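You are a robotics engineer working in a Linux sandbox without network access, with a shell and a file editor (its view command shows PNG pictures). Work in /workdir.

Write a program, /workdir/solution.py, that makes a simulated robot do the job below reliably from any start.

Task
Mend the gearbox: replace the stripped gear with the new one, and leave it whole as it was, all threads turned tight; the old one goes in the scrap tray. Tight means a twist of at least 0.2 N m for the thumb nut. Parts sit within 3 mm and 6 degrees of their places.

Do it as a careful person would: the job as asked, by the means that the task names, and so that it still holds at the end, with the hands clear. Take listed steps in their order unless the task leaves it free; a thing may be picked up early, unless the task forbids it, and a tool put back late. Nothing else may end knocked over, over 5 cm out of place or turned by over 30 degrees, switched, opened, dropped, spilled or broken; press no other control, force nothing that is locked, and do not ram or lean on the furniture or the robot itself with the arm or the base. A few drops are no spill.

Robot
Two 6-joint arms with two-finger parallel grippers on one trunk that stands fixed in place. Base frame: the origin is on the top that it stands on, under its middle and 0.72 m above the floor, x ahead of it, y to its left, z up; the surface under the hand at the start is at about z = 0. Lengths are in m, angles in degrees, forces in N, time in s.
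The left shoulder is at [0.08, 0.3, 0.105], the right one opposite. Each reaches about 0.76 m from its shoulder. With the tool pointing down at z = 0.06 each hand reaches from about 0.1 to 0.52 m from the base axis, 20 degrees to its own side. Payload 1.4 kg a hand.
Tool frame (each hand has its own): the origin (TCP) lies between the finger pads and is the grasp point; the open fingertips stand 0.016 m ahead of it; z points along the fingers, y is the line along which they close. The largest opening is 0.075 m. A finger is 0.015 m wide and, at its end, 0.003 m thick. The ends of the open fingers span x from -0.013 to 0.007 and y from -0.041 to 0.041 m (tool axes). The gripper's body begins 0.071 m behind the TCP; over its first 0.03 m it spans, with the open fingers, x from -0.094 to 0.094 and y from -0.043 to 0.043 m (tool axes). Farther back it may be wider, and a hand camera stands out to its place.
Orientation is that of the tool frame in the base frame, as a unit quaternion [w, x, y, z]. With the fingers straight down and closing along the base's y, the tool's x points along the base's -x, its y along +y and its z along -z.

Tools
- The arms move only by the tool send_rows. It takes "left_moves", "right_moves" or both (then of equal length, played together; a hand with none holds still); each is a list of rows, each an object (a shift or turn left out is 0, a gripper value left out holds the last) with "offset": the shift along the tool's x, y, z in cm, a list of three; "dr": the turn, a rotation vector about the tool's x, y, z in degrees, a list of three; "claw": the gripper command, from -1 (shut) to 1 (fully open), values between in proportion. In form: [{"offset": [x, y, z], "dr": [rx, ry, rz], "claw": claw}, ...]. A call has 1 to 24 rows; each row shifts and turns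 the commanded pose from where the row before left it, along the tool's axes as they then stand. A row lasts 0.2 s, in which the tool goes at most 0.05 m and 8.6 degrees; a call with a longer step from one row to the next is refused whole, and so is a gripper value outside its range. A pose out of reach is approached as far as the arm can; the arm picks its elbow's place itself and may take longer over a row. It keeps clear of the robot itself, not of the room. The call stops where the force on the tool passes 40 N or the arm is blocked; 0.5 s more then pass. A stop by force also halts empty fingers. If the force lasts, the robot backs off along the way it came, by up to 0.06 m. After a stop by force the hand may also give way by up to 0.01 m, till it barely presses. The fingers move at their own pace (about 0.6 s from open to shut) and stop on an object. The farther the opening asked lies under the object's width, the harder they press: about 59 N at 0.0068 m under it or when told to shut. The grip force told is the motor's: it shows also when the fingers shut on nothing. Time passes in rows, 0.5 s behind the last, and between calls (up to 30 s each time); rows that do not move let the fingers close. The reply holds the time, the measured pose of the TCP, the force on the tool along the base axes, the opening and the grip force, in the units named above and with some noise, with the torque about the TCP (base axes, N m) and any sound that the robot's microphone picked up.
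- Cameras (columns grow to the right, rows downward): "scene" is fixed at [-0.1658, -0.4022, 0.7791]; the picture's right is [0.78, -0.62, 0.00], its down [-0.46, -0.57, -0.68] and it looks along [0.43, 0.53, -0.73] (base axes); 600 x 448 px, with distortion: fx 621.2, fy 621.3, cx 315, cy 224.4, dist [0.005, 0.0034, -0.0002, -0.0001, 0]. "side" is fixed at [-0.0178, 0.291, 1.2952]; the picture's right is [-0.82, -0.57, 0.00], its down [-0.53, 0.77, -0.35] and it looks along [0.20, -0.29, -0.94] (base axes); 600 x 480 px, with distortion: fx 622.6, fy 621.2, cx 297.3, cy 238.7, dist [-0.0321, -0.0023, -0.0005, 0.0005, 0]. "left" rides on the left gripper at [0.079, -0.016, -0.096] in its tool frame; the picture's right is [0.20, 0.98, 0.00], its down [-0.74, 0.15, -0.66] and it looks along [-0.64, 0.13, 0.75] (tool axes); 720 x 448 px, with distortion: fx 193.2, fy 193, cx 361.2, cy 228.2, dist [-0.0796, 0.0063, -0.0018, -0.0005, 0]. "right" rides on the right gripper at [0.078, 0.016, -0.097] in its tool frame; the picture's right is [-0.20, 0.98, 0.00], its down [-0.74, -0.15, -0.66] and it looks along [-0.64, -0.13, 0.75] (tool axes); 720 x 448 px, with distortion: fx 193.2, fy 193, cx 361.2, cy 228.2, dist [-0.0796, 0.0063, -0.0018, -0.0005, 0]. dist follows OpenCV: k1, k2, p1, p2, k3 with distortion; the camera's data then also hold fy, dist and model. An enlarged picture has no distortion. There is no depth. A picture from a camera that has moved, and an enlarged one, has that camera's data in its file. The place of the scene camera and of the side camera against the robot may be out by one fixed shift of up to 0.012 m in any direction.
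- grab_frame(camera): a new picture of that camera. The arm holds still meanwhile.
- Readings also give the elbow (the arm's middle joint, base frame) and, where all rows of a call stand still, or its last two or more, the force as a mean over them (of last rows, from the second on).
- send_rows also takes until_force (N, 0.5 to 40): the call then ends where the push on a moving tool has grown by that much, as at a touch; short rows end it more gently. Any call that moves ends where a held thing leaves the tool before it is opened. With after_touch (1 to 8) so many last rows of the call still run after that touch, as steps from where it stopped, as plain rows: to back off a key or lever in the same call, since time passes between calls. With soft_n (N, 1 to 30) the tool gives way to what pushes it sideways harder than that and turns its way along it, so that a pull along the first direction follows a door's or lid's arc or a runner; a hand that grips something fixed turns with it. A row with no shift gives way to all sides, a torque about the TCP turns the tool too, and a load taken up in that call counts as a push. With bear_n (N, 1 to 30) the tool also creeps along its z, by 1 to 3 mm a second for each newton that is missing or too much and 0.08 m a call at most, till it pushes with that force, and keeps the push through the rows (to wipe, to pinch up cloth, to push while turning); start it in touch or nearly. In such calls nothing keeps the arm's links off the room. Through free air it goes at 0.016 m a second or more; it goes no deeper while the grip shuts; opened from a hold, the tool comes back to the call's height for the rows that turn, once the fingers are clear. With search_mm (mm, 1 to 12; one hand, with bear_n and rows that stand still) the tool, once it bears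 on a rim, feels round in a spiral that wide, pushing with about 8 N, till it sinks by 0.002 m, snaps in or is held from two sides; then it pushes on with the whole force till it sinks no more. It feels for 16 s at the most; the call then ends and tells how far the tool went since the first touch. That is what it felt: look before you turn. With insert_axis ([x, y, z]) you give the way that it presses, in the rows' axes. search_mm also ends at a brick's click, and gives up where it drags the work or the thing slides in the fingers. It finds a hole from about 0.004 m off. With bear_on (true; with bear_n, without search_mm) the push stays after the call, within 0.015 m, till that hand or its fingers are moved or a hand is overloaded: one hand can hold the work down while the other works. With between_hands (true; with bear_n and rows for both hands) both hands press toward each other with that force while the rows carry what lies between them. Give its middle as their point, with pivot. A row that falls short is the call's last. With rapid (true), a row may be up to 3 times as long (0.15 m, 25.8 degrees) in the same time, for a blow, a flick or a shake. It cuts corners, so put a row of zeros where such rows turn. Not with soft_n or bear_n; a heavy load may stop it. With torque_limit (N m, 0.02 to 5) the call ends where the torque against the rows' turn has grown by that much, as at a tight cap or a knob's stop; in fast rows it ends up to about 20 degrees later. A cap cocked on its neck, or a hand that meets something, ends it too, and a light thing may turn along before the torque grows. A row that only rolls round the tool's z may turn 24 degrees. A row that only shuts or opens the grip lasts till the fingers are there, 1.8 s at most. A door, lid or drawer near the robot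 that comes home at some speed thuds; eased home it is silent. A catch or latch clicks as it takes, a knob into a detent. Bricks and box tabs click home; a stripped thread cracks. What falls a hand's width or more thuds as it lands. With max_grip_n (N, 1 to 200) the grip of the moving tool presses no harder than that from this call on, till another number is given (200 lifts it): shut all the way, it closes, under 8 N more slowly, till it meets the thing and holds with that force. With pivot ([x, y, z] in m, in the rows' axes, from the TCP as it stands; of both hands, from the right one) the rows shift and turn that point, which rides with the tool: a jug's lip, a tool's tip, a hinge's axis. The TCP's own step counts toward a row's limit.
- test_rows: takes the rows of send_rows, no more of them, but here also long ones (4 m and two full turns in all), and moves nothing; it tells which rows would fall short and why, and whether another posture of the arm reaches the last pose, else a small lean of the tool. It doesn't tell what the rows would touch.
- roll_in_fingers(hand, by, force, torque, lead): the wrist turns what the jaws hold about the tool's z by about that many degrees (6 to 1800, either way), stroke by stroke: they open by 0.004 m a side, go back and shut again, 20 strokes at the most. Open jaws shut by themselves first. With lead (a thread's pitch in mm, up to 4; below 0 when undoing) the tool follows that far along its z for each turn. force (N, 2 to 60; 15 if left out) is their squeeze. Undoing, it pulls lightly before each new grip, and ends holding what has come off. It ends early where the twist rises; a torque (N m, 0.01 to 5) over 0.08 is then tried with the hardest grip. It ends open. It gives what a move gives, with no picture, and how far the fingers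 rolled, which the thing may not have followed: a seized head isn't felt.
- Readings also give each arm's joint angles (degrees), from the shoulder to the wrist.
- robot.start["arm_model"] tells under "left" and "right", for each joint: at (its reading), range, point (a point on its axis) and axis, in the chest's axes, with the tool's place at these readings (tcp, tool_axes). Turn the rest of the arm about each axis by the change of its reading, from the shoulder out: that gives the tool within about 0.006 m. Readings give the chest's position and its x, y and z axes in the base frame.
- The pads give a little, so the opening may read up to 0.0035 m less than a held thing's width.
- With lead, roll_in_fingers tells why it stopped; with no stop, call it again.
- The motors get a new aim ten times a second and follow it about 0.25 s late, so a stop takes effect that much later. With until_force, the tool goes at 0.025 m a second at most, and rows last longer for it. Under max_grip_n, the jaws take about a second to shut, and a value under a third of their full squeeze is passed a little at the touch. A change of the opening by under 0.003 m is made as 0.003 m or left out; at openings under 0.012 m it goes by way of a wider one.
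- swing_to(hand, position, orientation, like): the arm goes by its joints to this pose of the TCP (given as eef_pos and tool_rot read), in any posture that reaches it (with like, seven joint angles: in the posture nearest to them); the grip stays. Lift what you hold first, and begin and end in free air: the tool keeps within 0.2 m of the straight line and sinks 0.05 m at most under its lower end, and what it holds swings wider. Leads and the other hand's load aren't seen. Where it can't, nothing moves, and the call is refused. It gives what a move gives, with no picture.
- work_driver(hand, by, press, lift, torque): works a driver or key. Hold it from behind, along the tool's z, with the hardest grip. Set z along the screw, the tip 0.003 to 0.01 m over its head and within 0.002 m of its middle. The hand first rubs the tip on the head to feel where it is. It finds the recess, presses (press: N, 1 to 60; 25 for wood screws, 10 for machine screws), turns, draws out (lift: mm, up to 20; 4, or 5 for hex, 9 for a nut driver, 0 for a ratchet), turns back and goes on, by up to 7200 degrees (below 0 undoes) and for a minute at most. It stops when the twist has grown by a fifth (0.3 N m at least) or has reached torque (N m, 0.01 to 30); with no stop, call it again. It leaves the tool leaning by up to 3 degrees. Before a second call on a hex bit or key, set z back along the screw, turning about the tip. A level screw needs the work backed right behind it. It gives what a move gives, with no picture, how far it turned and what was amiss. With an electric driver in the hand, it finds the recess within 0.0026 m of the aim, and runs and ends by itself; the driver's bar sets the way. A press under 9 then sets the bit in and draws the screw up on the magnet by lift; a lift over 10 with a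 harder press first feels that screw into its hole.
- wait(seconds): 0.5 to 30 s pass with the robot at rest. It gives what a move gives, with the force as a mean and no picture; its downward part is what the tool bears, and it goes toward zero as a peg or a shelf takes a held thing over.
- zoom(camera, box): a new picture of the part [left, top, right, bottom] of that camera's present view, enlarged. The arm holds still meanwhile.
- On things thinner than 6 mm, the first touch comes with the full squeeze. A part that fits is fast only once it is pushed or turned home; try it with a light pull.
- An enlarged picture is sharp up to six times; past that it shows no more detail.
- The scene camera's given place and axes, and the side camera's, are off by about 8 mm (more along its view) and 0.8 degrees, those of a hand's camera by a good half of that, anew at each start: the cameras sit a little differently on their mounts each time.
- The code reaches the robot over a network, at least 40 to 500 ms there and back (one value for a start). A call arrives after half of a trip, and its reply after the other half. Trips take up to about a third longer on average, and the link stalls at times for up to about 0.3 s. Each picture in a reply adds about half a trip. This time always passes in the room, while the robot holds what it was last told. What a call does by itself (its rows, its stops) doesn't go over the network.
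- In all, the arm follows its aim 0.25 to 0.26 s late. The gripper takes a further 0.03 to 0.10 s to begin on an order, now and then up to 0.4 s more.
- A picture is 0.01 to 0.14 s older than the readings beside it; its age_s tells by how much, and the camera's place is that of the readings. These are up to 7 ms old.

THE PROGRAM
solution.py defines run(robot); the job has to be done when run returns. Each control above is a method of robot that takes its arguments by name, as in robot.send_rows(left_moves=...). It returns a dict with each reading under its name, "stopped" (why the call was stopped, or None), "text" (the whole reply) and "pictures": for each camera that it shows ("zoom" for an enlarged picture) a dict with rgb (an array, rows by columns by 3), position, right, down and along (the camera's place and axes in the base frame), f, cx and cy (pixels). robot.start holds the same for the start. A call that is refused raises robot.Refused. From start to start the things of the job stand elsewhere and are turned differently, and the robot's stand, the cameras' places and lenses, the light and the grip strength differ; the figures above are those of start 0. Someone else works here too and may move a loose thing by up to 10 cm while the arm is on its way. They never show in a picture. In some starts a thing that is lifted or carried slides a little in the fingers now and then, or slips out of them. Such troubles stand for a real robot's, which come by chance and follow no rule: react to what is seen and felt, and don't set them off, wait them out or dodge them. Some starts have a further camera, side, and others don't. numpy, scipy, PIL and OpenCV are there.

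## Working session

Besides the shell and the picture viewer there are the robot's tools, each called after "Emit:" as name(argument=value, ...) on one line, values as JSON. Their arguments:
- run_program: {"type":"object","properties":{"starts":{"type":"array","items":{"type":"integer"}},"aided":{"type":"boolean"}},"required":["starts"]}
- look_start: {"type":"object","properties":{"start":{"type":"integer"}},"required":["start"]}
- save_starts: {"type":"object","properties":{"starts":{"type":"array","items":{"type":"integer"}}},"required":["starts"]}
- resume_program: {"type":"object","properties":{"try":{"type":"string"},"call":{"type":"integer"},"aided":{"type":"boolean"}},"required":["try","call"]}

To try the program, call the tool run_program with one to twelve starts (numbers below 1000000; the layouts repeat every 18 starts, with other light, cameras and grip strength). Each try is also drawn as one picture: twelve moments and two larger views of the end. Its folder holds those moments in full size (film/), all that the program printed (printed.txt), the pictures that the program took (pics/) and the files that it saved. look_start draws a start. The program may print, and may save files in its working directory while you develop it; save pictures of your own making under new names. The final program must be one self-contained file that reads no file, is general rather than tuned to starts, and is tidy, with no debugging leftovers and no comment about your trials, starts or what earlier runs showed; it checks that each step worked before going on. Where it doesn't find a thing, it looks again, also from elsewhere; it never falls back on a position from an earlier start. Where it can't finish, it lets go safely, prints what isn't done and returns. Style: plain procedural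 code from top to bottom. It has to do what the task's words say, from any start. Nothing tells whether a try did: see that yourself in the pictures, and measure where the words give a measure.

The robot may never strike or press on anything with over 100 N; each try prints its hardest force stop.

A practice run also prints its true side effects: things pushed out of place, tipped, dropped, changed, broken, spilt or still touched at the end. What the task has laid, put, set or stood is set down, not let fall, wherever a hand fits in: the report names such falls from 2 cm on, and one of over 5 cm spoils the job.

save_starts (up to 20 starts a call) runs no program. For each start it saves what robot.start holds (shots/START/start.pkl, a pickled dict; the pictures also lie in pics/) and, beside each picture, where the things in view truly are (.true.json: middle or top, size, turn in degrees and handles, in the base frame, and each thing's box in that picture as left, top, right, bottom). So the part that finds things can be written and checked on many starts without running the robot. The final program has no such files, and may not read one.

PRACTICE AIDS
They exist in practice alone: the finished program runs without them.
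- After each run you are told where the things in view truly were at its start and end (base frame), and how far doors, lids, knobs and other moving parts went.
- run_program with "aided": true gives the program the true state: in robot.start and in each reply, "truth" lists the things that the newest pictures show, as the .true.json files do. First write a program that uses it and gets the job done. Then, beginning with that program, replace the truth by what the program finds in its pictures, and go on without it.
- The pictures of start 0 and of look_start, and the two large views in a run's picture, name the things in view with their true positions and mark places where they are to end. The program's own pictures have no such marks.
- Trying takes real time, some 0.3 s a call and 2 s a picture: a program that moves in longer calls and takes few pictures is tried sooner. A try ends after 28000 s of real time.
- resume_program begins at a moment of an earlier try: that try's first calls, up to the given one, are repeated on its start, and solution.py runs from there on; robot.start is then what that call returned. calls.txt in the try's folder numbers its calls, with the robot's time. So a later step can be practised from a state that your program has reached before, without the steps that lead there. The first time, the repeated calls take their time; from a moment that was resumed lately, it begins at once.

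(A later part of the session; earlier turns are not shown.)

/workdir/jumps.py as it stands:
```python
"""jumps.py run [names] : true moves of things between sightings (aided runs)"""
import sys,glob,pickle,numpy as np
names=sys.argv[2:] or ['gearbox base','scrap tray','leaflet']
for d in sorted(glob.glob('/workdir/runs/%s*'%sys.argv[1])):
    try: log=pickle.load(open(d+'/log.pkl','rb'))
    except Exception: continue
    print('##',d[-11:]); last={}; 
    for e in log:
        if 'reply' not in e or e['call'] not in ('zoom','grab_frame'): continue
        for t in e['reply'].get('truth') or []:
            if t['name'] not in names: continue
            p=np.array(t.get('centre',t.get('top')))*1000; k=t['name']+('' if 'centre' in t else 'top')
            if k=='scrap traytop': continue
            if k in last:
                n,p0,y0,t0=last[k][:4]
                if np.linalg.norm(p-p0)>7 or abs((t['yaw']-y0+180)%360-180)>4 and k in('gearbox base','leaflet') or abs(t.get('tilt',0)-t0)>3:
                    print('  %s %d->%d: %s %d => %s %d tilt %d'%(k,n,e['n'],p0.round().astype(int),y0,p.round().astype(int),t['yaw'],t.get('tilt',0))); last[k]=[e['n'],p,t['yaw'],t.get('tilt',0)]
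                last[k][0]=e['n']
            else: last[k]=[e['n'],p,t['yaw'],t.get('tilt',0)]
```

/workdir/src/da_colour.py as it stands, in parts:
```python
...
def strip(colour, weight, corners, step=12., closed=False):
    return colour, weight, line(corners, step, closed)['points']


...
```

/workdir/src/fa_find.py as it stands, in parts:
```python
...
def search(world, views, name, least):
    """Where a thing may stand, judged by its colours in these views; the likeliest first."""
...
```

```bash
cd /workdir && cat > lows.py <<'EOF'
"""heights at which each lowering ended, per part"""
import sys,glob,re,collections
R=collections.defaultdict(list)
for d in sorted(sum([glob.glob('/workdir/runs/%s*'%r) for r in sys.argv[1:]],[])):
    step=None;prev=None;seq=[]
    for l in list(open(d+'/trace.txt'))+['[0 0s] ===== end']:
        if '  fit' in l: continue
        m=re.search(r'lower \S+ \[(.*?)\]',l)
        if m: prev=float(m.group(1).split()[2]); continue
        if prev is not None: seq.append('%.0f'%prev); prev=None
        m=re.search(r'rise .* (\S+) \S+$',l)
        if m: rise=float(m.group(1))
        if '=====' in l:
            if seq: R[step].append(d[-2:]+':'+','.join(seq)+'(%.1f)'%rise)
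            step=l.split('=====')[1].strip(); seq=[]
for k,v in R.items(): print(k,' '.join(v))
EOF
python3 lows.py 028 032; python3 jumps.py 032 gear spool 'gearbox cover' 'shaft collar' | awk '/##/{print;next} {split($0,a,/[][]/); split(a[2],p," "); split(a[4],q," "); if(p[3]<20&&q[3]<20)print}'
```

```text
new gear box 57:-1(-0.2) 68:7,-1(-0.4) 69:-1(-0.3) 72:-1(-0.3) 73:-1(-0.6) 77:8,-0(-0.2) 78:-1(-0.2) 81:-1(-0.3) 83:8,0(-0.4) 84:8,0(-0.3) 85:-0(-0.2)
blue gear box 57:-0(-0.1) 68:-1(-0.3) 69:-0(0.1) 72:-0(-0.1) 73:7,-1(-0.2) 77:-0(-0.2) 78:-0(-0.1) 81:-1(-0.0) 83:0(-0.3) 84:-1(-0.1) 85:-1(-0.4)
spacer box 57:-2(-0.4) 68:-1(0.0) 69:-1(-0.7) 72:-1(-0.2) 73:-1(-0.3) 77:-1(-0.4) 78:-0(0.1) 81:-2(-0.4) 83:-1(-0.7) 84:-1(-0.2) 85:-1(-0.2)
cover box 57:-0(-0.3) 69:0(0.5) 72:1(0.2) 73:-0(0.2) 77:-0(0.4) 78:0(0.3) 81:2,-1,-0(1.1) 83:1(0.3) 84:-0(0.7) 85:-1(1.4)
nut by the motor box 57:6(-0.1) 69:6(0.1) 72:6(0.1) 73:3(-3.7) 77:6(-0.1) 78:5(-0.7) 81:6(-0.2) 83:6(0.1) 84:6(-0.4) 85:12,12,5(0.5)
nut by the spool box 57:5(-0.2) 69:6(0.0) 72:5(-1.0) 77:5(-1.1) 78:5(0.1) 81:5(-0.2) 83:5(-0.5) 84:5(0.4) 85:5(-0.3)
collar box 57:0(1.0) 69:1(1.1) 72:0(0.4) 77:1(0.7) 78:0(1.0) 81:1(1.1) 83:0(1.5) 84:1(1.2) 85:1(1.2)
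motor box 57:1(0.2) 69:1(0.5) 72:7,7,7,7,7,7,7(0.4) 77:1(-0.7) 78:8,8,7,8,7,8,7,135,27,32,31,30,30,36,6,6,6,5,5,4,5(1.0) 81:1(-0.1) 83:36,34,35,35,7,8,7,7,2(-0.9) 84:7,8,8,8,9,8,9,3(-0.3) 85:8,7,6,6,6,7,6,1(0.4)
spool box 57:1(-0.1) 69:1(-0.4) 77:1(0.1) 81:1(-0.0) 83:1(0.2) 84:2(0.1) 85:1(0.1)
## 032_start72
## 032_start73
  shaft collar 577->599: [318 170   5] 1 => [481 257   5] -83 tilt 0
## 032_start77
## 032_start78
## 032_start79
## 032_start80
## 032_start81
## 032_start82
## 032_start83
## 032_start84
  gearbox cover 339->345: [179 -17  17] -72 => [180 -16   7] -73 tilt 0
## 032_start85
```

```bash
cd /workdir; ls; wc -l src/*.py dev/*.py
```

```text
X3.pkl
__pycache__
an.py
an2.py
build.sh
bundle.py
bundle2.py
bundleE.pkl
dev
draw.py
ed.py
exp_base.py
fing.pkl
fing.py
jumps.py
kin.py
kp.py
lay.py
lows.py
model0.py
model_p.json
model_t.txt
mont.py
old
phase.py
pics
plansim.py
plot.py
probe2.pkl
runs
rz.py
shots
show.py
slips.py
solution.py
src
st.sh
start0
sv.py
t1.py
t2.py
t3.py
tab.py
tr.sh
tt.py
v
vis.py
   132 src/a_geom.py
    82 src/b_shapes.py
    94 src/c_parts.py
   149 src/d_vision.py
   103 src/da_colour.py
   435 src/e_arm.py
   243 src/f_plan.py
   153 src/fa_find.py
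   189 src/g_work.py
   192 src/h_fit.py
   130 src/j_main.py
    94 dev/debug.py
    23 dev/full.py
    72 dev/rough.py
     3 dev/surv.py
    79 dev/x1.py
    49 dev/x10.py
    35 dev/x11.py
    22 dev/x12.py
    25 dev/x2.py
    49 dev/x3.py
    36 dev/x4.py
    33 dev/x5.py
    35 dev/x6.py
    29 dev/x7.py
    34 dev/x8.py
    34 dev/x9.py
  2554 total
```

```bash
cd /workdir; cat src/a_geom.py src/b_shapes.py src/c_parts.py
```

```text
"""Mends the winch gearbox: strips it down, swaps the green gear and builds it up again.

Every hand camera is first located against its own fingers. Edge models of the parts are then
fitted to its pictures, which gives the true place of the hand against the gearbox and of the
part in the hand. Model sizes are in mm, everything else is in m and radians.
"""
import itertools

import cv2
import numpy as np
from scipy.spatial import ConvexHull, cKDTree
from scipy.spatial.transform import Rotation

MM = 0.001
DEG = np.pi / 180
HANDS = ('left', 'right')
JOINTS = [0, 1, 3, 4, 5, 6]
EYE = np.eye(4)


# ---------------------------------------------------------------- poses and arm kinematics

def turn(vector):
    return cv2.Rodrigues(np.array(vector, float))[0]


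def pose(R, p):
    T = np.eye(4)
    T[:3, :3] = R
    T[:3, 3] = p
    return T


def shift(x=0., y=0., z=0., yaw=0.):
    return pose(turn([0, 0, yaw]), [x, y, z])


def inv(T):
    return pose(T[:3, :3].T, -T[:3, :3].T @ T[:3, 3])


def apply(T, points):
    return np.asarray(points) @ T[:3, :3].T + T[:3, 3]


def twist(v):
    return pose(turn(v[3:]), v[:3])


def untwist(T):
    return np.r_[T[:3, 3], Rotation.from_matrix(T[:3, :3]).as_rotvec()]


def yaw_of(T):
    return np.arctan2(T[1, 0] - T[0, 1], T[0, 0] + T[1, 1])


def tilt_of(T):
    return np.arccos(np.clip(T[2, 2], -1, 1))


def wrap(angle, period=2 * np.pi):
    return (angle + period / 2) % period - period / 2


def raised(T, height):
    return shift(z=height) @ T


def pointing_down(x, y, z, yaw=0., pitch=0.):
    """Tool pose; at yaw 0 the camera is on the robot's side, and pitch leans the fingers away from it."""
    return pose(turn([0, 0, yaw]) @ turn([0, np.pi - pitch, 0]), [x, y, z])


def forward(arm, q):
    """Tool poses and Jacobians for rows of joint angles."""
    R = np.tile(np.eye(3), (len(q), 1, 1))
    p = np.zeros((len(q), 3))
    axes, points = [], []
    for i in range(6):
        axis, point = arm['axis'][i], arm['point'][i]
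        K = np.cross(np.eye(3), axis)
        angle = (q[:, i] - arm['at'][i])[:, None, None]
        axes.append(R @ axis)
        points.append(R @ point + p)
        R = R @ (np.eye(3) + np.sin(angle) * K + (1 - np.cos(angle)) * (K @ K))
        p = points[-1] - R @ point
    T = np.tile(EYE, (len(q), 1, 1))
    T[:, :3, :3] = R @ arm['tool'][:3, :3]
    T[:, :3, 3] = R @ arm['tool'][:3, 3] + p
    axes, points = np.stack(axes, 2), np.stack(points, 2)
    return T, np.concatenate([np.cross(axes, T[:, :3, 3, None] - points, axis=1), axes], 1)


def tool_at(arm, q):
    return forward(arm, q[None])[0][0]


def pose_errors(goals, T):
    spin = Rotation.from_matrix(goals[:, :3, :3] @ T[:, :3, :3].transpose(0, 2, 1)).as_rotvec()
    return np.c_[goals[:, :3, 3] - T[:, :3, 3], spin]


def inverse(arm, goals, seed=None, margin=DEG):
    """True joint angles for tool poses. At a joint's end the orientation gives way, not the place."""
    goals = np.asarray(goals)
    low = arm['range'][:, 0] + arm['offset'] + margin
    high = arm['range'][:, 1] + arm['offset'] - margin
    if seed is None:
        away = goals[:, :2, 3] - 0.044 * goals[:, :2, 0] - arm['point'][0, :2]
        bearing = np.arctan2(away[:, 1], away[:, 0])
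        roll = wrap(np.arctan2(-goals[:, 0, 1], goals[:, 1, 1]) - bearing)
        seed = np.tile(np.array([0, 20, 90, 70, 90, 0]) * DEG, (len(goals), 1))
        seed[:, 0] = bearing * np.sign(arm['axis'][0, 2])
        seed[:, 5] = roll * np.sign(arm['axis'][5, 2])
    q = np.clip(np.broadcast_to(seed, (len(goals), 6)), low, high)
    weight = np.array([1, 1, 1, .02, .02, .02])
    for _ in range(25):
        T, J = forward(arm, q)
        error = pose_errors(goals, T) * weight
        J = J * weight[:, None]
        free = np.ones(q.shape, bool)
        for _ in range(2):
            A = J * free[:, None]
            At = A.transpose(0, 2, 1)
            step = np.linalg.solve(At @ A + 1e-6 * np.eye(6), At @ error[..., None])[..., 0]
            free &= ~((q <= low) & (step < 0) | (q >= high) & (step > 0))
        largest = np.abs(step).max(1, keepdims=True)
        q = np.clip(q + step * np.minimum(1, .3 / (largest + 1e-12)), low, high)
        if largest.max() < 1e-5:
            break
    return q, pose_errors(goals, forward(arm, q)[0])


# ---------------------------------------------------------------- shapes
# A shape is a list of features: edges (points and directions), cylinder flanks and convex solids.

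def circle(r, z, x=0., count=24, phase=0.):
    angle = phase + np.arange(count) * 2 * np.pi / count
    return np.c_[x + r * np.cos(angle), r * np.sin(angle), np.full(count, z)]


def line(corners, step=2., closed=False):
    corners = np.asarray(corners, float)
    if closed:
        corners = np.vstack([corners, corners[:1]])
    points, directions = [], []
    for a, b in zip(corners[:-1], corners[1:]):
        length = np.linalg.norm(b - a)
        count = max(1, round(length / step))
        points.append(a + (b - a) * ((np.arange(count) + .5) / count)[:, None])
        directions.append(np.tile((b - a) / length, (count, 1)))
    return {'points': np.vstack(points) * MM, 'directions': np.vstack(directions)}


def ring(r, z, x=0., count=48):
    points = circle(r, z, count=count)
    return {'points': (points + [x, 0, 0]) * MM, 'directions': np.cross([0, 0, 1], points) / r}


def frame(a, b, z, x=0., cut=0., step=2.):
    edge = line([[a, b, z], [-a, b, z], [-a, -b, z], [a, -b, z]], step, True)
    keep = (np.abs(edge['points'][:, :2]) < np.array([a - cut, b - cut]) * MM).any(1)
    return {'points': edge['points'][keep] + [x * MM, 0, 0], 'directions': edge['directions'][keep]}


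def flank(r, z0, z1, x=0.):
    return {'flank': np.array([r, z0, z1, x]) * MM}


def solid(corners):
    corners = np.asarray(corners, float) * MM
    return {'planes': np.unique(ConvexHull(corners).equations.round(7), axis=0)}


def drum(r, z0, z1, x=0.):
    feature = solid(np.vstack([circle(r - .15, z0 + .15, x), circle(r - .15, z1 - .15, x)]))
    levels = np.linspace(z0, z1, 2 + int((z1 - z0) / 10))
    feature['skin'] = np.vstack([circle(r, z, x, int(6 + r)) for z in levels]) * MM
    return feature


def slab(a, b, z0, z1, x=0.):
    feature = solid([[x + i * (a - .15), j * (b - .15), z]
                     for i in (-1, 1) for j in (-1, 1) for z in (z0 + .15, z1 - .15)])
    feature['skin'] = frame(a, b, z1, x, step=6.)['points']
    return feature


def on_finger(side, opening, points):
    return [[x, side * (opening / 2 / MM + y), z] for x, y, z in points]


def finger_shape(opening):
    """The edges of the finger ends that the hand camera sees."""
    outline = (((-2.5, 0, 16), (5.5, 0, 16)), ((7, .5, 15.2), (7, 2.2, 15.2)), ((-5, 0, 14.3), (-25, 0, -7.5)),
               ((7, 2.95, 13.5), (7, 7.6, -12)), ((7.3, 9.3, -17), (7.7, 19.5, -41.7)))
    core = [(x, y, z) for z, back, thick in ((15, -3, 2), (-12, -28, 7)) for x in (back, 6.6) for y in (.3, thick)]
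    shape = []
    for side in (-1, 1):
        shape += [line(on_finger(side, opening, edge), .5 if edge[0][2] > 15 else 1.5) for edge in outline]
        shape.append(solid(on_finger(side, opening, core)))
    return shape


def hand_shape(opening, grow=0.):
    """Solids of the fingers and of the gripper's body."""
    shape = [slab(52, 60, -230, -71, -42)]
    for side in (-1, 1):
        for levels in (((16 + grow, -4, 3), (-13, -30, 8)), ((-13, -30, 8), (-71, -82, 32))):
            corners = [(x, y, z) for z, back, thick in levels
                       for x in (back - grow, 7.5 + grow) for y in (-grow, thick + grow)]
            shape.append(solid(on_finger(side, opening, corners)))
    return shape


# ---------------------------------------------------------------- the parts
# The gearbox's x axis runs from the motor to the spool; each part's origin is the middle of its foot.

X_NUT, X_MOTOR, X_BLUE, X_GREEN, X_RED = 112., -67., -24.5, 18., 60.5


def toothed(profile, count, z, step):
    """An outline that repeats a profile of (angle in degrees, radius) count times."""
    corners = [[r * np.cos(a), r * np.sin(a), z] for k in range(count)
               for a, r in ((angle * DEG + 2 * np.pi * k / count, r) for angle, r in profile)]
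    return line(corners, step, True)


BASE = [frame(129.6, 39.6, 14.3), slab(130, 40, 0, 14),
        ring(27.6, 23.1, X_RED, 72), drum(27.3, 14, 22.4, X_RED), flank(8.8, 26, 53, X_RED),
        drum(8.9, 22, 55, X_RED), drum(7.3, 55, 74.5, X_RED), drum(5.8, 75, 93, X_RED),
        ring(8, 24.2, X_BLUE, 24), drum(8, 14, 24, X_BLUE)]
for x_pin in (-X_NUT, X_NUT):
    BASE += [flank(8, 16, 54, x_pin), ring(7.9, 56.7, x_pin, 32), ring(4.2, 56.7, x_pin, 24),
             ring(2, 76.7, x_pin, 16), drum(7.9, 14, 56, x_pin), drum(2.7, 56, 76, x_pin)]
for x_pin in (X_BLUE, X_GREEN):
    BASE += [ring(3, 63.7, x_pin, 20), ring(4.1, 62.1, x_pin, 24), flank(4, 26, 60, x_pin),
             drum(4, 14, 62.4, x_pin)]
SHAFT_HEX = [line(circle(4.2, 94.5, count=6), 1., True), line(circle(6.3, 92, count=6), 1., True)]
SHAFT_HEX += [line([corner, corner + [0, 0, 14]], 1.5) for corner in circle(6.3, 77, count=6)]

COVER = [frame(127.8, 23.7, 7.4, cut=4.6), frame(127.9, 24.1, 0.9, cut=4.6), slab(128, 24, 0.4, 7.2),
         frame(23.5, 23.5, 14.1, X_MOTOR, 3), frame(23.4, 23.4, 7.4, X_MOTOR, 3),
         slab(22.6, 22.6, 7, 13.8, X_MOTOR), ring(8.7, 7.5, X_RED, 32),
         ring(5.5, 7.5, X_BLUE, 24), ring(5.5, 7.5, X_GREEN, 24)]
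SPOOL = [ring(21, 25.7, count=64), ring(21.1, 18.6), ring(21.1, 0.6), drum(21, 19, 25.4), drum(21, 0.5, 3.5),
         drum(17, 3.5, 19)]
SPOOL_HEX = [line(circle(6.8, 25.7, count=6), 1., True)]
MOTOR = [ring(16.6, 93.1), flank(17.1, 50, 91), ring(17.1, 85.8), ring(17.1, 75.1), ring(17.1, 57.4),
         drum(16.6, 47, 92.8), drum(17, 47, 92), slab(18.7, 18.7, 29, 46.5), drum(14, 0, 29)]
MOTOR_BLOCK = [frame(18.2, 18.2, 47.5, cut=2)]
COLLAR = [ring(11.9, 10), ring(11.8, 0.7), ring(8.4, 10.5), flank(11.8, 1.5, 9), drum(11.9, 0.8, 9.9)]
SPACER = [ring(8.1, 9.7), ring(8.1, 0.4), ring(5.3, 10.3, count=32), flank(8, 1.5, 9), drum(7.9, 0.7, 10.2)]
NUT = [ring(3.4, 14.5, count=24), drum(12.2, 3, 13.9)]
NUT_LOBES = [toothed(((0, 13.6), (7, 12.4), (15.5, 12.4)), 16, 14.5, 1.2)]
GEAR = [ring(9, 30.8), ring(5.3, 31.4, count=32), flank(8.8, 21, 30), ring(27.6, 19.3, count=120),
        drum(8.9, 19, 30.8), drum(27.3, 10, 18.8), drum(14, 0, 10)]

TRAY = np.vstack([frame(75, 55, z, step=8.)['points'] for z in (10, 30)])
LEAFLET = np.array([[x, y, z] for z in np.linspace(0, .265, 19) for x in np.linspace(-.21, .21, 22)
                    for y in ([.4 * z, .193 - .33 * z] if abs(x) > .2 else [.4 * z])])


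def part_kind(body, detail, period, seat, entry, width, tip, height, radius, free=True):
    """detail: edges that repeat every period degrees; seat: x and z in the gearbox; entry: height of its
    foot when it comes clear; width and tip: where it is gripped; free: any turn about z will do."""
    return {'body': body, 'detail': detail, 'period': period * DEG, 'seat': shift(seat[0] * MM, 0, seat[1] * MM),
            'entry': entry * MM, 'width': width * MM, 'tip': tip * MM, 'height': height * MM,
            'radius': radius * MM, 'free': free}


KINDS = {
    'spool': part_kind(SPOOL, SPOOL_HEX, 60, (X_RED, 75), 94.5, 42, 9, 26, 21, False),
    'motor': part_kind(MOTOR, MOTOR_BLOCK, 90, (X_MOTOR, 34), 70, 34, 58, 96, 27, False),
    'collar': part_kind(COLLAR, [], 360, (X_RED, 63), 94.5, 24, 3, 10, 12),
    'nut by the motor': part_kind(NUT, NUT_LOBES, 22.5, (-X_NUT, 63), 77, 27.5, 8, 14, 14),
    'nut by the spool': part_kind(NUT, NUT_LOBES, 22.5, (X_NUT, 63), 77, 27.5, 5, 14, 14),
    'cover': part_kind(COVER, [], 360, (0, 56), 94.5, 48, 1, 14, 130, False),
    'spacer': part_kind(SPACER, [], 360, (X_GREEN, 45), 64, 16, 3, 10, 8),
    'blue gear': part_kind(GEAR, [], 360, (X_BLUE, 24), 64, 18, 23, 31, 32),
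    'stripped gear': part_kind(GEAR, [], 360, (X_GREEN, 14), 64, 18, 23, 31, 32),
    'new gear': part_kind(GEAR, [], 360, (X_GREEN, 14), 64, 18, 23, 31, 32),
}
NUTS = ('nut by the motor', 'nut by the spool')
SNAPPING = ('motor', 'spool')


def seated(shape, seat):
    """A part's shape in the gearbox's frame."""
    move = seat[:3, 3]
    moved = []
    for feature in shape:
        feature = dict(feature)
        for key in ('points', 'skin'):
            if key in feature:
                feature[key] = feature[key] + move
        if 'flank' in feature:
            feature['flank'] = feature['flank'] + [0, move[2], move[2], move[0]]
        if 'planes' in feature:
            planes = feature['planes']
            feature['planes'] = np.c_[planes[:, :3], planes[:, 3] - planes[:, :3] @ move]
        moved.append(feature)
    return moved


def skin_of(shape):
    return np.vstack([feature['skin'] for feature in shape if 'skin' in feature])
```

```bash
cd /workdir; cat src/d_vision.py src/da_colour.py
```

```text
# ---------------------------------------------------------------- fitting shapes to pictures
# A body is a shape with its pose in the camera's frame.

def camera_pose(pic):
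    axes = np.array([pic['right'], pic['down'], pic['along']]).T
    return pose(Rotation.from_matrix(axes).as_matrix(), pic['position'])


def project(pic, points):
    depth = np.maximum(points[..., 2], 1e-3)
    x, y = points[..., 0] / depth, points[..., 1] / depth
    if 'dist' in pic:
        k1, k2, p1, p2 = pic['dist'][:4]
        r = np.minimum(x * x + y * y, 9.)
        k = 1 + k1 * r + k2 * r * r
        x, y = x * k + 2 * p1 * x * y + p2 * (r + 2 * x * x), y * k + p1 * (r + 2 * y * y) + 2 * p2 * x * y
    return np.stack([pic['cx'] + pic['f'] * x, pic['cy'] + pic.get('fy', pic['f']) * y], -1)


def in_picture(pic, points, pixels):
    height, width = pic['rgb'].shape[:2]
    return (points[..., 2] > .02) & (pixels > 3).all(-1) & (pixels < [width - 4, height - 4]).all(-1)


def edges_of(shape, eye):
    points, directions = [np.zeros((0, 3))], [np.zeros((0, 3))]
    for feature in shape:
        if 'points' in feature:
            points.append(feature['points'])
            directions.append(feature['directions'])
        elif 'flank' in feature:
            r, z0, z1, x = feature['flank']
            away = eye[:2] - [x, 0]
            spread = np.arccos(min(1, r / np.linalg.norm(away)))
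            z = np.linspace(z0, z1, 2 + int((z1 - z0) / .0012))
            for angle in np.arctan2(away[1], away[0]) + np.array([-spread, spread]):
                points.append(np.c_[0 * z + x + r * np.cos(angle), 0 * z + r * np.sin(angle), z])
                directions.append(np.tile([0, 0, 1.], (len(z), 1)))
    return np.vstack(points), np.vstack(directions)


def hidden(points, bodies):
    covered = np.zeros(len(points), bool)
    for shape, T in bodies:
        back = inv(T)
        local = apply(back, points)
        for planes in (feature['planes'] for feature in shape if 'planes' in feature):
            start = local @ planes[:, :3].T + planes[:, 3]
            slope = planes[:, :3] @ back[:3, 3] + planes[:, 3] - start
            cross = -start / np.where(np.abs(slope) < 1e-12, 1e-12, slope)
            enter = np.maximum(np.where(slope < 0, cross, 0).max(1), 0)
            covered |= enter < np.minimum(np.where(slope >= 0, cross, 1).min(1), 1)
    return covered


def seen_edges(pic, shape, T, others):
    """Visible edge points in the shape's frame, their pixels and their normals in the picture."""
    local, directions = edges_of(shape, inv(T)[:3, 3])
    points = apply(T, local)
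    pixels = project(pic, points)
    keep = in_picture(pic, points, pixels)
    keep[keep] = ~hidden(points[keep], [(shape, T)] + others)
    along = project(pic, apply(T, local[keep] + 1e-4 * directions[keep])) - pixels[keep]
    along /= np.linalg.norm(along, axis=1, keepdims=True) + 1e-12
    return local[keep], pixels[keep], np.c_[-along[:, 1], along[:, 0]]


def sample(image, pixels):
    pixels = pixels.astype(np.float32)
    return cv2.remap(image, pixels[..., 0], pixels[..., 1], cv2.INTER_LINEAR, borderMode=cv2.BORDER_REPLICATE)


def tones(pic):
    if 'tones' not in pic:
        pic['tones'] = cv2.GaussianBlur(np.sqrt(pic['rgb'].astype(np.float32) + 12), (0, 0), .7)
    return pic['tones']


def edge_marks(pic, pixels, normals, reach):
    """Where each normal crosses an edge of the picture, and how clear that edge is."""
    steps = np.arange(-reach - 2., reach + 3)
    across = pixels[:, None] + normals[:, None] * steps[:, None]
    along = np.c_[normals[:, 1], -normals[:, 0]][:, None]
    profile = sum(sample(tones(pic), across + k * along) for k in (-1.2, 0, 1.2)) / 3
    slope = np.linalg.norm(profile[:, 2:] - profile[:, :-2], axis=2) / 2
    a, b, c = slope[:, :-2], slope[:, 1:-1], slope[:, 2:]
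    peak = (b > a) & (b >= c)
    at = steps[2:-2] + np.where(peak, .5 * (a - c) / np.minimum(a - 2 * b + c, -1e-9), 0)
    return at, np.where(peak, b ** 2 / (b ** 2 + .35 ** 2), 0)


def fit_edges(pic, shape, T, others, expected, spread, reaches):
    """Pulls the shape onto the picture's edges; spread is how far it may be from the expected pose."""
    prior = np.diag(1 / np.asarray(spread, float) ** 2)
    for reach in reaches:
        local, pixels, normals = seen_edges(pic, shape, T, others)
        if len(local) < 12:
            return {'T': T, 'info': np.zeros((6, 6)), 'share': 0., 'good': 0., 'score': -1.}
        at, clear = edge_marks(pic, pixels, normals, reach)
        J = np.stack([((project(pic, apply(T @ twist(v), local)) - pixels) * normals).sum(1) / 1e-5
                      for v in np.eye(6) * 1e-5], 1)
        gone = untwist(inv(expected) @ T)
        step = np.zeros(6)
        for width in np.geomspace(reach / 2, max(.7, reach / 6), 6):
            votes = clear * np.exp(-.5 * ((at - (J @ step)[:, None]) / width) ** 2)
            total = votes.sum(1)
            weight = total / (total + .25) / (4 * width ** 2)
            info = J.T @ (J * weight[:, None])
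            pull = J.T @ (weight * (votes * at).sum(1) / (total + 1e-9))
            step = np.linalg.solve(info + prior, pull - prior @ gone)
        T = T @ twist(step)
    good = (clear * np.exp(-.5 * (at - (J @ step)[:, None]) ** 2)).max(1)
    gone = untwist(inv(expected) @ T)
    return {'T': T, 'info': info, 'share': good.mean(), 'good': good.sum(),
            'score': good.sum() / (len(good) + 10) - .003 * gone @ prior @ gone}


def slide_to_match(pic, shape, T, others, span):
    """Moves the shape across the view, by up to span pixels, to where the edges run as it has them."""
    local, pixels, normals = seen_edges(pic, shape, T, others)
    if len(local) < 12:
        return T
    if 'grain' not in pic:
        half = cv2.resize(tones(pic), None, fx=.5, fy=.5, interpolation=cv2.INTER_AREA)
        gx, gy = cv2.Sobel(half, cv2.CV_32F, 1, 0) / 8, cv2.Sobel(half, cv2.CV_32F, 0, 1) / 8
        grain = np.dstack([(gx * gx - gy * gy).sum(2), 2 * (gx * gy).sum(2)])
        pic['grain'] = cv2.GaussianBlur(grain / ((gx * gx + gy * gy).sum(2) + .16)[..., None], (0, 0), .8)
    n = max(2, int(span / 2))
    grain = np.pad(pic['grain'], ((n, n), (n, n), (0, 0)))
    wanted = np.c_[normals[:, 0] ** 2 - normals[:, 1] ** 2, 2 * normals.prod(1)].astype(np.float32)
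    score = sum(grain[y:y + 2 * n + 1, x:x + 2 * n + 1] @ k
                for (x, y), k in zip(np.round(pixels / 2 - .25).astype(int), wanted))
    y, x = np.unravel_index(score.argmax(), score.shape)
    depth = np.median(apply(T, local)[:, 2])
    return shift(*(2 * np.array([x - n, y - n]) * depth / pic['f'])) @ T


def find_shape(pic, shape, guesses, others, spread, span):
    """The best fit from several guesses; span is how far off they may be, in m."""
    fits = []
    for guess in guesses:
        pixels = min(150, span * pic['f'] / max(.08, guess[2, 3]))
        for T in (guess, slide_to_match(pic, shape, guess, others, pixels)):
            fits.append(fit_edges(pic, shape, T, others, guess, spread, (9, 5, 3)))
        if span > .02:
            fits.append(fit_edges(pic, shape, T, others, guess, spread, (26, 15, 9, 5, 3)))
    return max(fits, key=lambda fit: fit['score'])


# ---------------------------------------------------------------- finding things by their colours
# A look is a list of (colour, weight, points); the points of one entry lie at one height.

CELL = .004
GRID = np.dstack(np.meshgrid(np.arange(0, .68, CELL), np.arange(-.7, .7, CELL), indexing='ij'))


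def colours(pic):
    """Soft masks for each colour, judged against the table's wood."""
    if 'colours' not in pic:
        red, green, blue = np.log(cv2.GaussianBlur(pic['rgb'].astype(np.float32), (0, 0), .6) + 8).transpose(2, 0, 1)
        warm, cold = red - green, blue - green
        wood = (warm > .1) & (warm < .5) & (cold > -.9) & (cold < -.2) & (green > 4)
        wood[len(wood) // 2:] = False
        warm, cold, light = (channel - np.median(channel[wood]) if wood.any() else channel - np.median(channel)
                             for channel in (warm, cold, green))

        def within(value, low, high, soft):
            return np.clip(np.minimum(value - low, high - value) / soft + .5, 0, 1)

        grey = within(cold, .13, .65, .1) * within(warm, -.33, .05, .1)
        masks = {'red': within(warm, .55, 9, .3),
                 'green': within(warm, -9, -.55, .2) * within(cold, -9, .05, .3),
                 'dull green': within(warm, -.75, -.27, .12) * within(cold, -.25, .4, .2),
                 'blue': within(cold, .7, 9, .3) * within(warm, -9, -.3, .2),
                 'yellow': within(cold, -9, -.45, .25) * within(warm, -.2, .45, .2),
                 'grey': grey * within(light, -1.4, 9, .4),
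                 'black': within(light, -9, -1, .4) * within(warm, -.35, .15, .15),
                 'wood': within(cold, -.55, .11, .1) * within(warm, -.11, .33, .1) * within(light, -1.2, 9, .4)}
        printed = cv2.dilate(np.maximum(masks['blue'], masks['dull green']), np.ones((25, 25)))
        pic['colours'] = dict(masks, thing=1 - masks['wood'], printed=printed, ground=masks['wood'] + masks['red'],
                              table=masks['wood'] * within(light, -.5, 9, .15))
    return pic['colours']


def patch(colour, weight, radii, z, x=0.):
    return colour, weight, np.vstack([circle(r, z, x, 4 + int(r / 2)) for r in radii]) * MM


def strip(colour, weight, corners, step=12., closed=False):
    return colour, weight, line(corners, step, closed)['points']


def border(colour, weight, a, b, z):
    return colour, weight, frame(a, b, z, step=14.)['points']


def round_look(colour, radius, z):
    return [patch(colour, 2, (.45 * radius, .8 * radius), z), patch('ground', 1, [radius + 7 + z / 3], 0)]


LOOKS = {
    'gearbox': [border('thing', 3, 125, 35, 14), border('grey', 1, 125, 34, 14), border('wood', 2, 140, 50, 0),
                patch('red', .7, (20, 26), 22, X_RED)],
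    'tray': [border('red', 2, 71, 51, 28), border('red', 1, 45, 25, 4), border('wood', 2, 86, 66, 15)],
    'leaflet': [strip('grey', 2, [[-204, 4, 10], [204, 4, 10]]), strip('grey', 1, [[-204, 60, 150], [204, 60, 150]]),
                strip('printed', .7, [[-150, 45, 110], [150, 45, 110]]), strip('wood', 2, [[-204, -10, 0], [204, -10, 0]]),
                strip('wood', .7, [[-222, 0, 0], [-222, 30, 0]]), strip('wood', .7, [[222, 0, 0], [222, 30, 0]]),
                strip('grey', .7, [[-200, 8, 20], [-180, 8, 20]]), strip('grey', .7, [[200, 8, 20], [180, 8, 20]])],
    'spool': round_look('grey', 21, 25), 'collar': round_look('grey', 12, 8), 'spacer': round_look('grey', 8, 8),
    'nut by the motor': round_look('yellow', 13, 10), 'nut by the spool': round_look('yellow', 13, 10),
    'blue gear': round_look('blue', 29, 19), 'new gear': round_look('green', 29, 19),
    'stripped gear': round_look('dull green', 29, 19),
    'motor': [patch('black', 1, (5, 12), 93), patch('yellow', .5, [14], 72), patch('thing', 2, [10], 40),
              patch('thing', 2, [6], 8), patch('wood', 1, [40], 0)],
    'cover': [border('grey', 2, 122, 18, 7), border('wood', 2, 138, 34, 3)],
}
YAWS = {'gearbox': np.arange(0, 360, 5), 'tray': np.arange(0, 180, 6), 'leaflet': np.arange(-140, -39, 3),
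        'cover': np.arange(0, 180, 4)}


def open_view(pic, bodies):
    """A mask of the picture's pixels that show none of these bodies."""
    height, width = pic['rgb'].shape[:2]
    pixels = np.dstack(np.meshgrid(np.arange(1.5, width, 4), np.arange(1.5, height, 4)))
    lens = np.array([[pic['f'], 0, pic['cx']], [0, pic.get('fy', pic['f']), pic['cy']], [0, 0, 1]])
    rays = cv2.undistortPoints(pixels.reshape(-1, 1, 2), lens, np.array(pic.get('dist', [0.] * 5)))[:, 0]
    clear = ~hidden(np.c_[rays, np.ones(len(rays))], bodies) & (np.linalg.norm(rays, axis=1) < 2.3)
    return cv2.resize(cv2.erode(clear.reshape(pixels.shape[:2]).astype(np.float32), np.ones((3, 3))), (width, height))


def on_grid(pic, camera, mask, colour, z):
    """A colour's mask laid on the table's grid at height z; where the picture does not tell, it is 0.3."""
    points = apply(inv(camera), np.dstack([GRID, np.full(GRID.shape[:2], z)]))
    pixels = project(pic, points)
    seen = in_picture(pic, points, pixels) * sample(mask, pixels)
    return (.3 + seen * (sample(colours(pic)[colour], pixels) - .3)).astype(np.float32)


def match_look(pic, camera, mask, look, yaws):
    """How well the look fits at each cell of the grid, at its best yaw; and that yaw."""
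    pad = int(max(np.linalg.norm(points[:, :2], axis=1).max() for _, _, points in look) / CELL) + 2
    rows, columns = GRID.shape[:2]
    scores = np.zeros((len(yaws), rows, columns), np.float32)
    for colour, weight, points in look:
        layer = cv2.GaussianBlur(on_grid(pic, camera, mask, colour, points[0, 2]), (0, 0), .5)
        layer = np.pad(layer, pad, constant_values=.3)
        for score, yaw in zip(scores, yaws):
            cells = np.round(apply(shift(yaw=yaw), points)[:, :2] / CELL).astype(int) + pad
            score += weight * np.log(sum(layer[i:i + rows, j:j + columns] for i, j in cells) / len(cells) + .03)
    return np.exp(scores.max(0) / sum(weight for _, weight, _ in look)), yaws[scores.argmax(0)]
```

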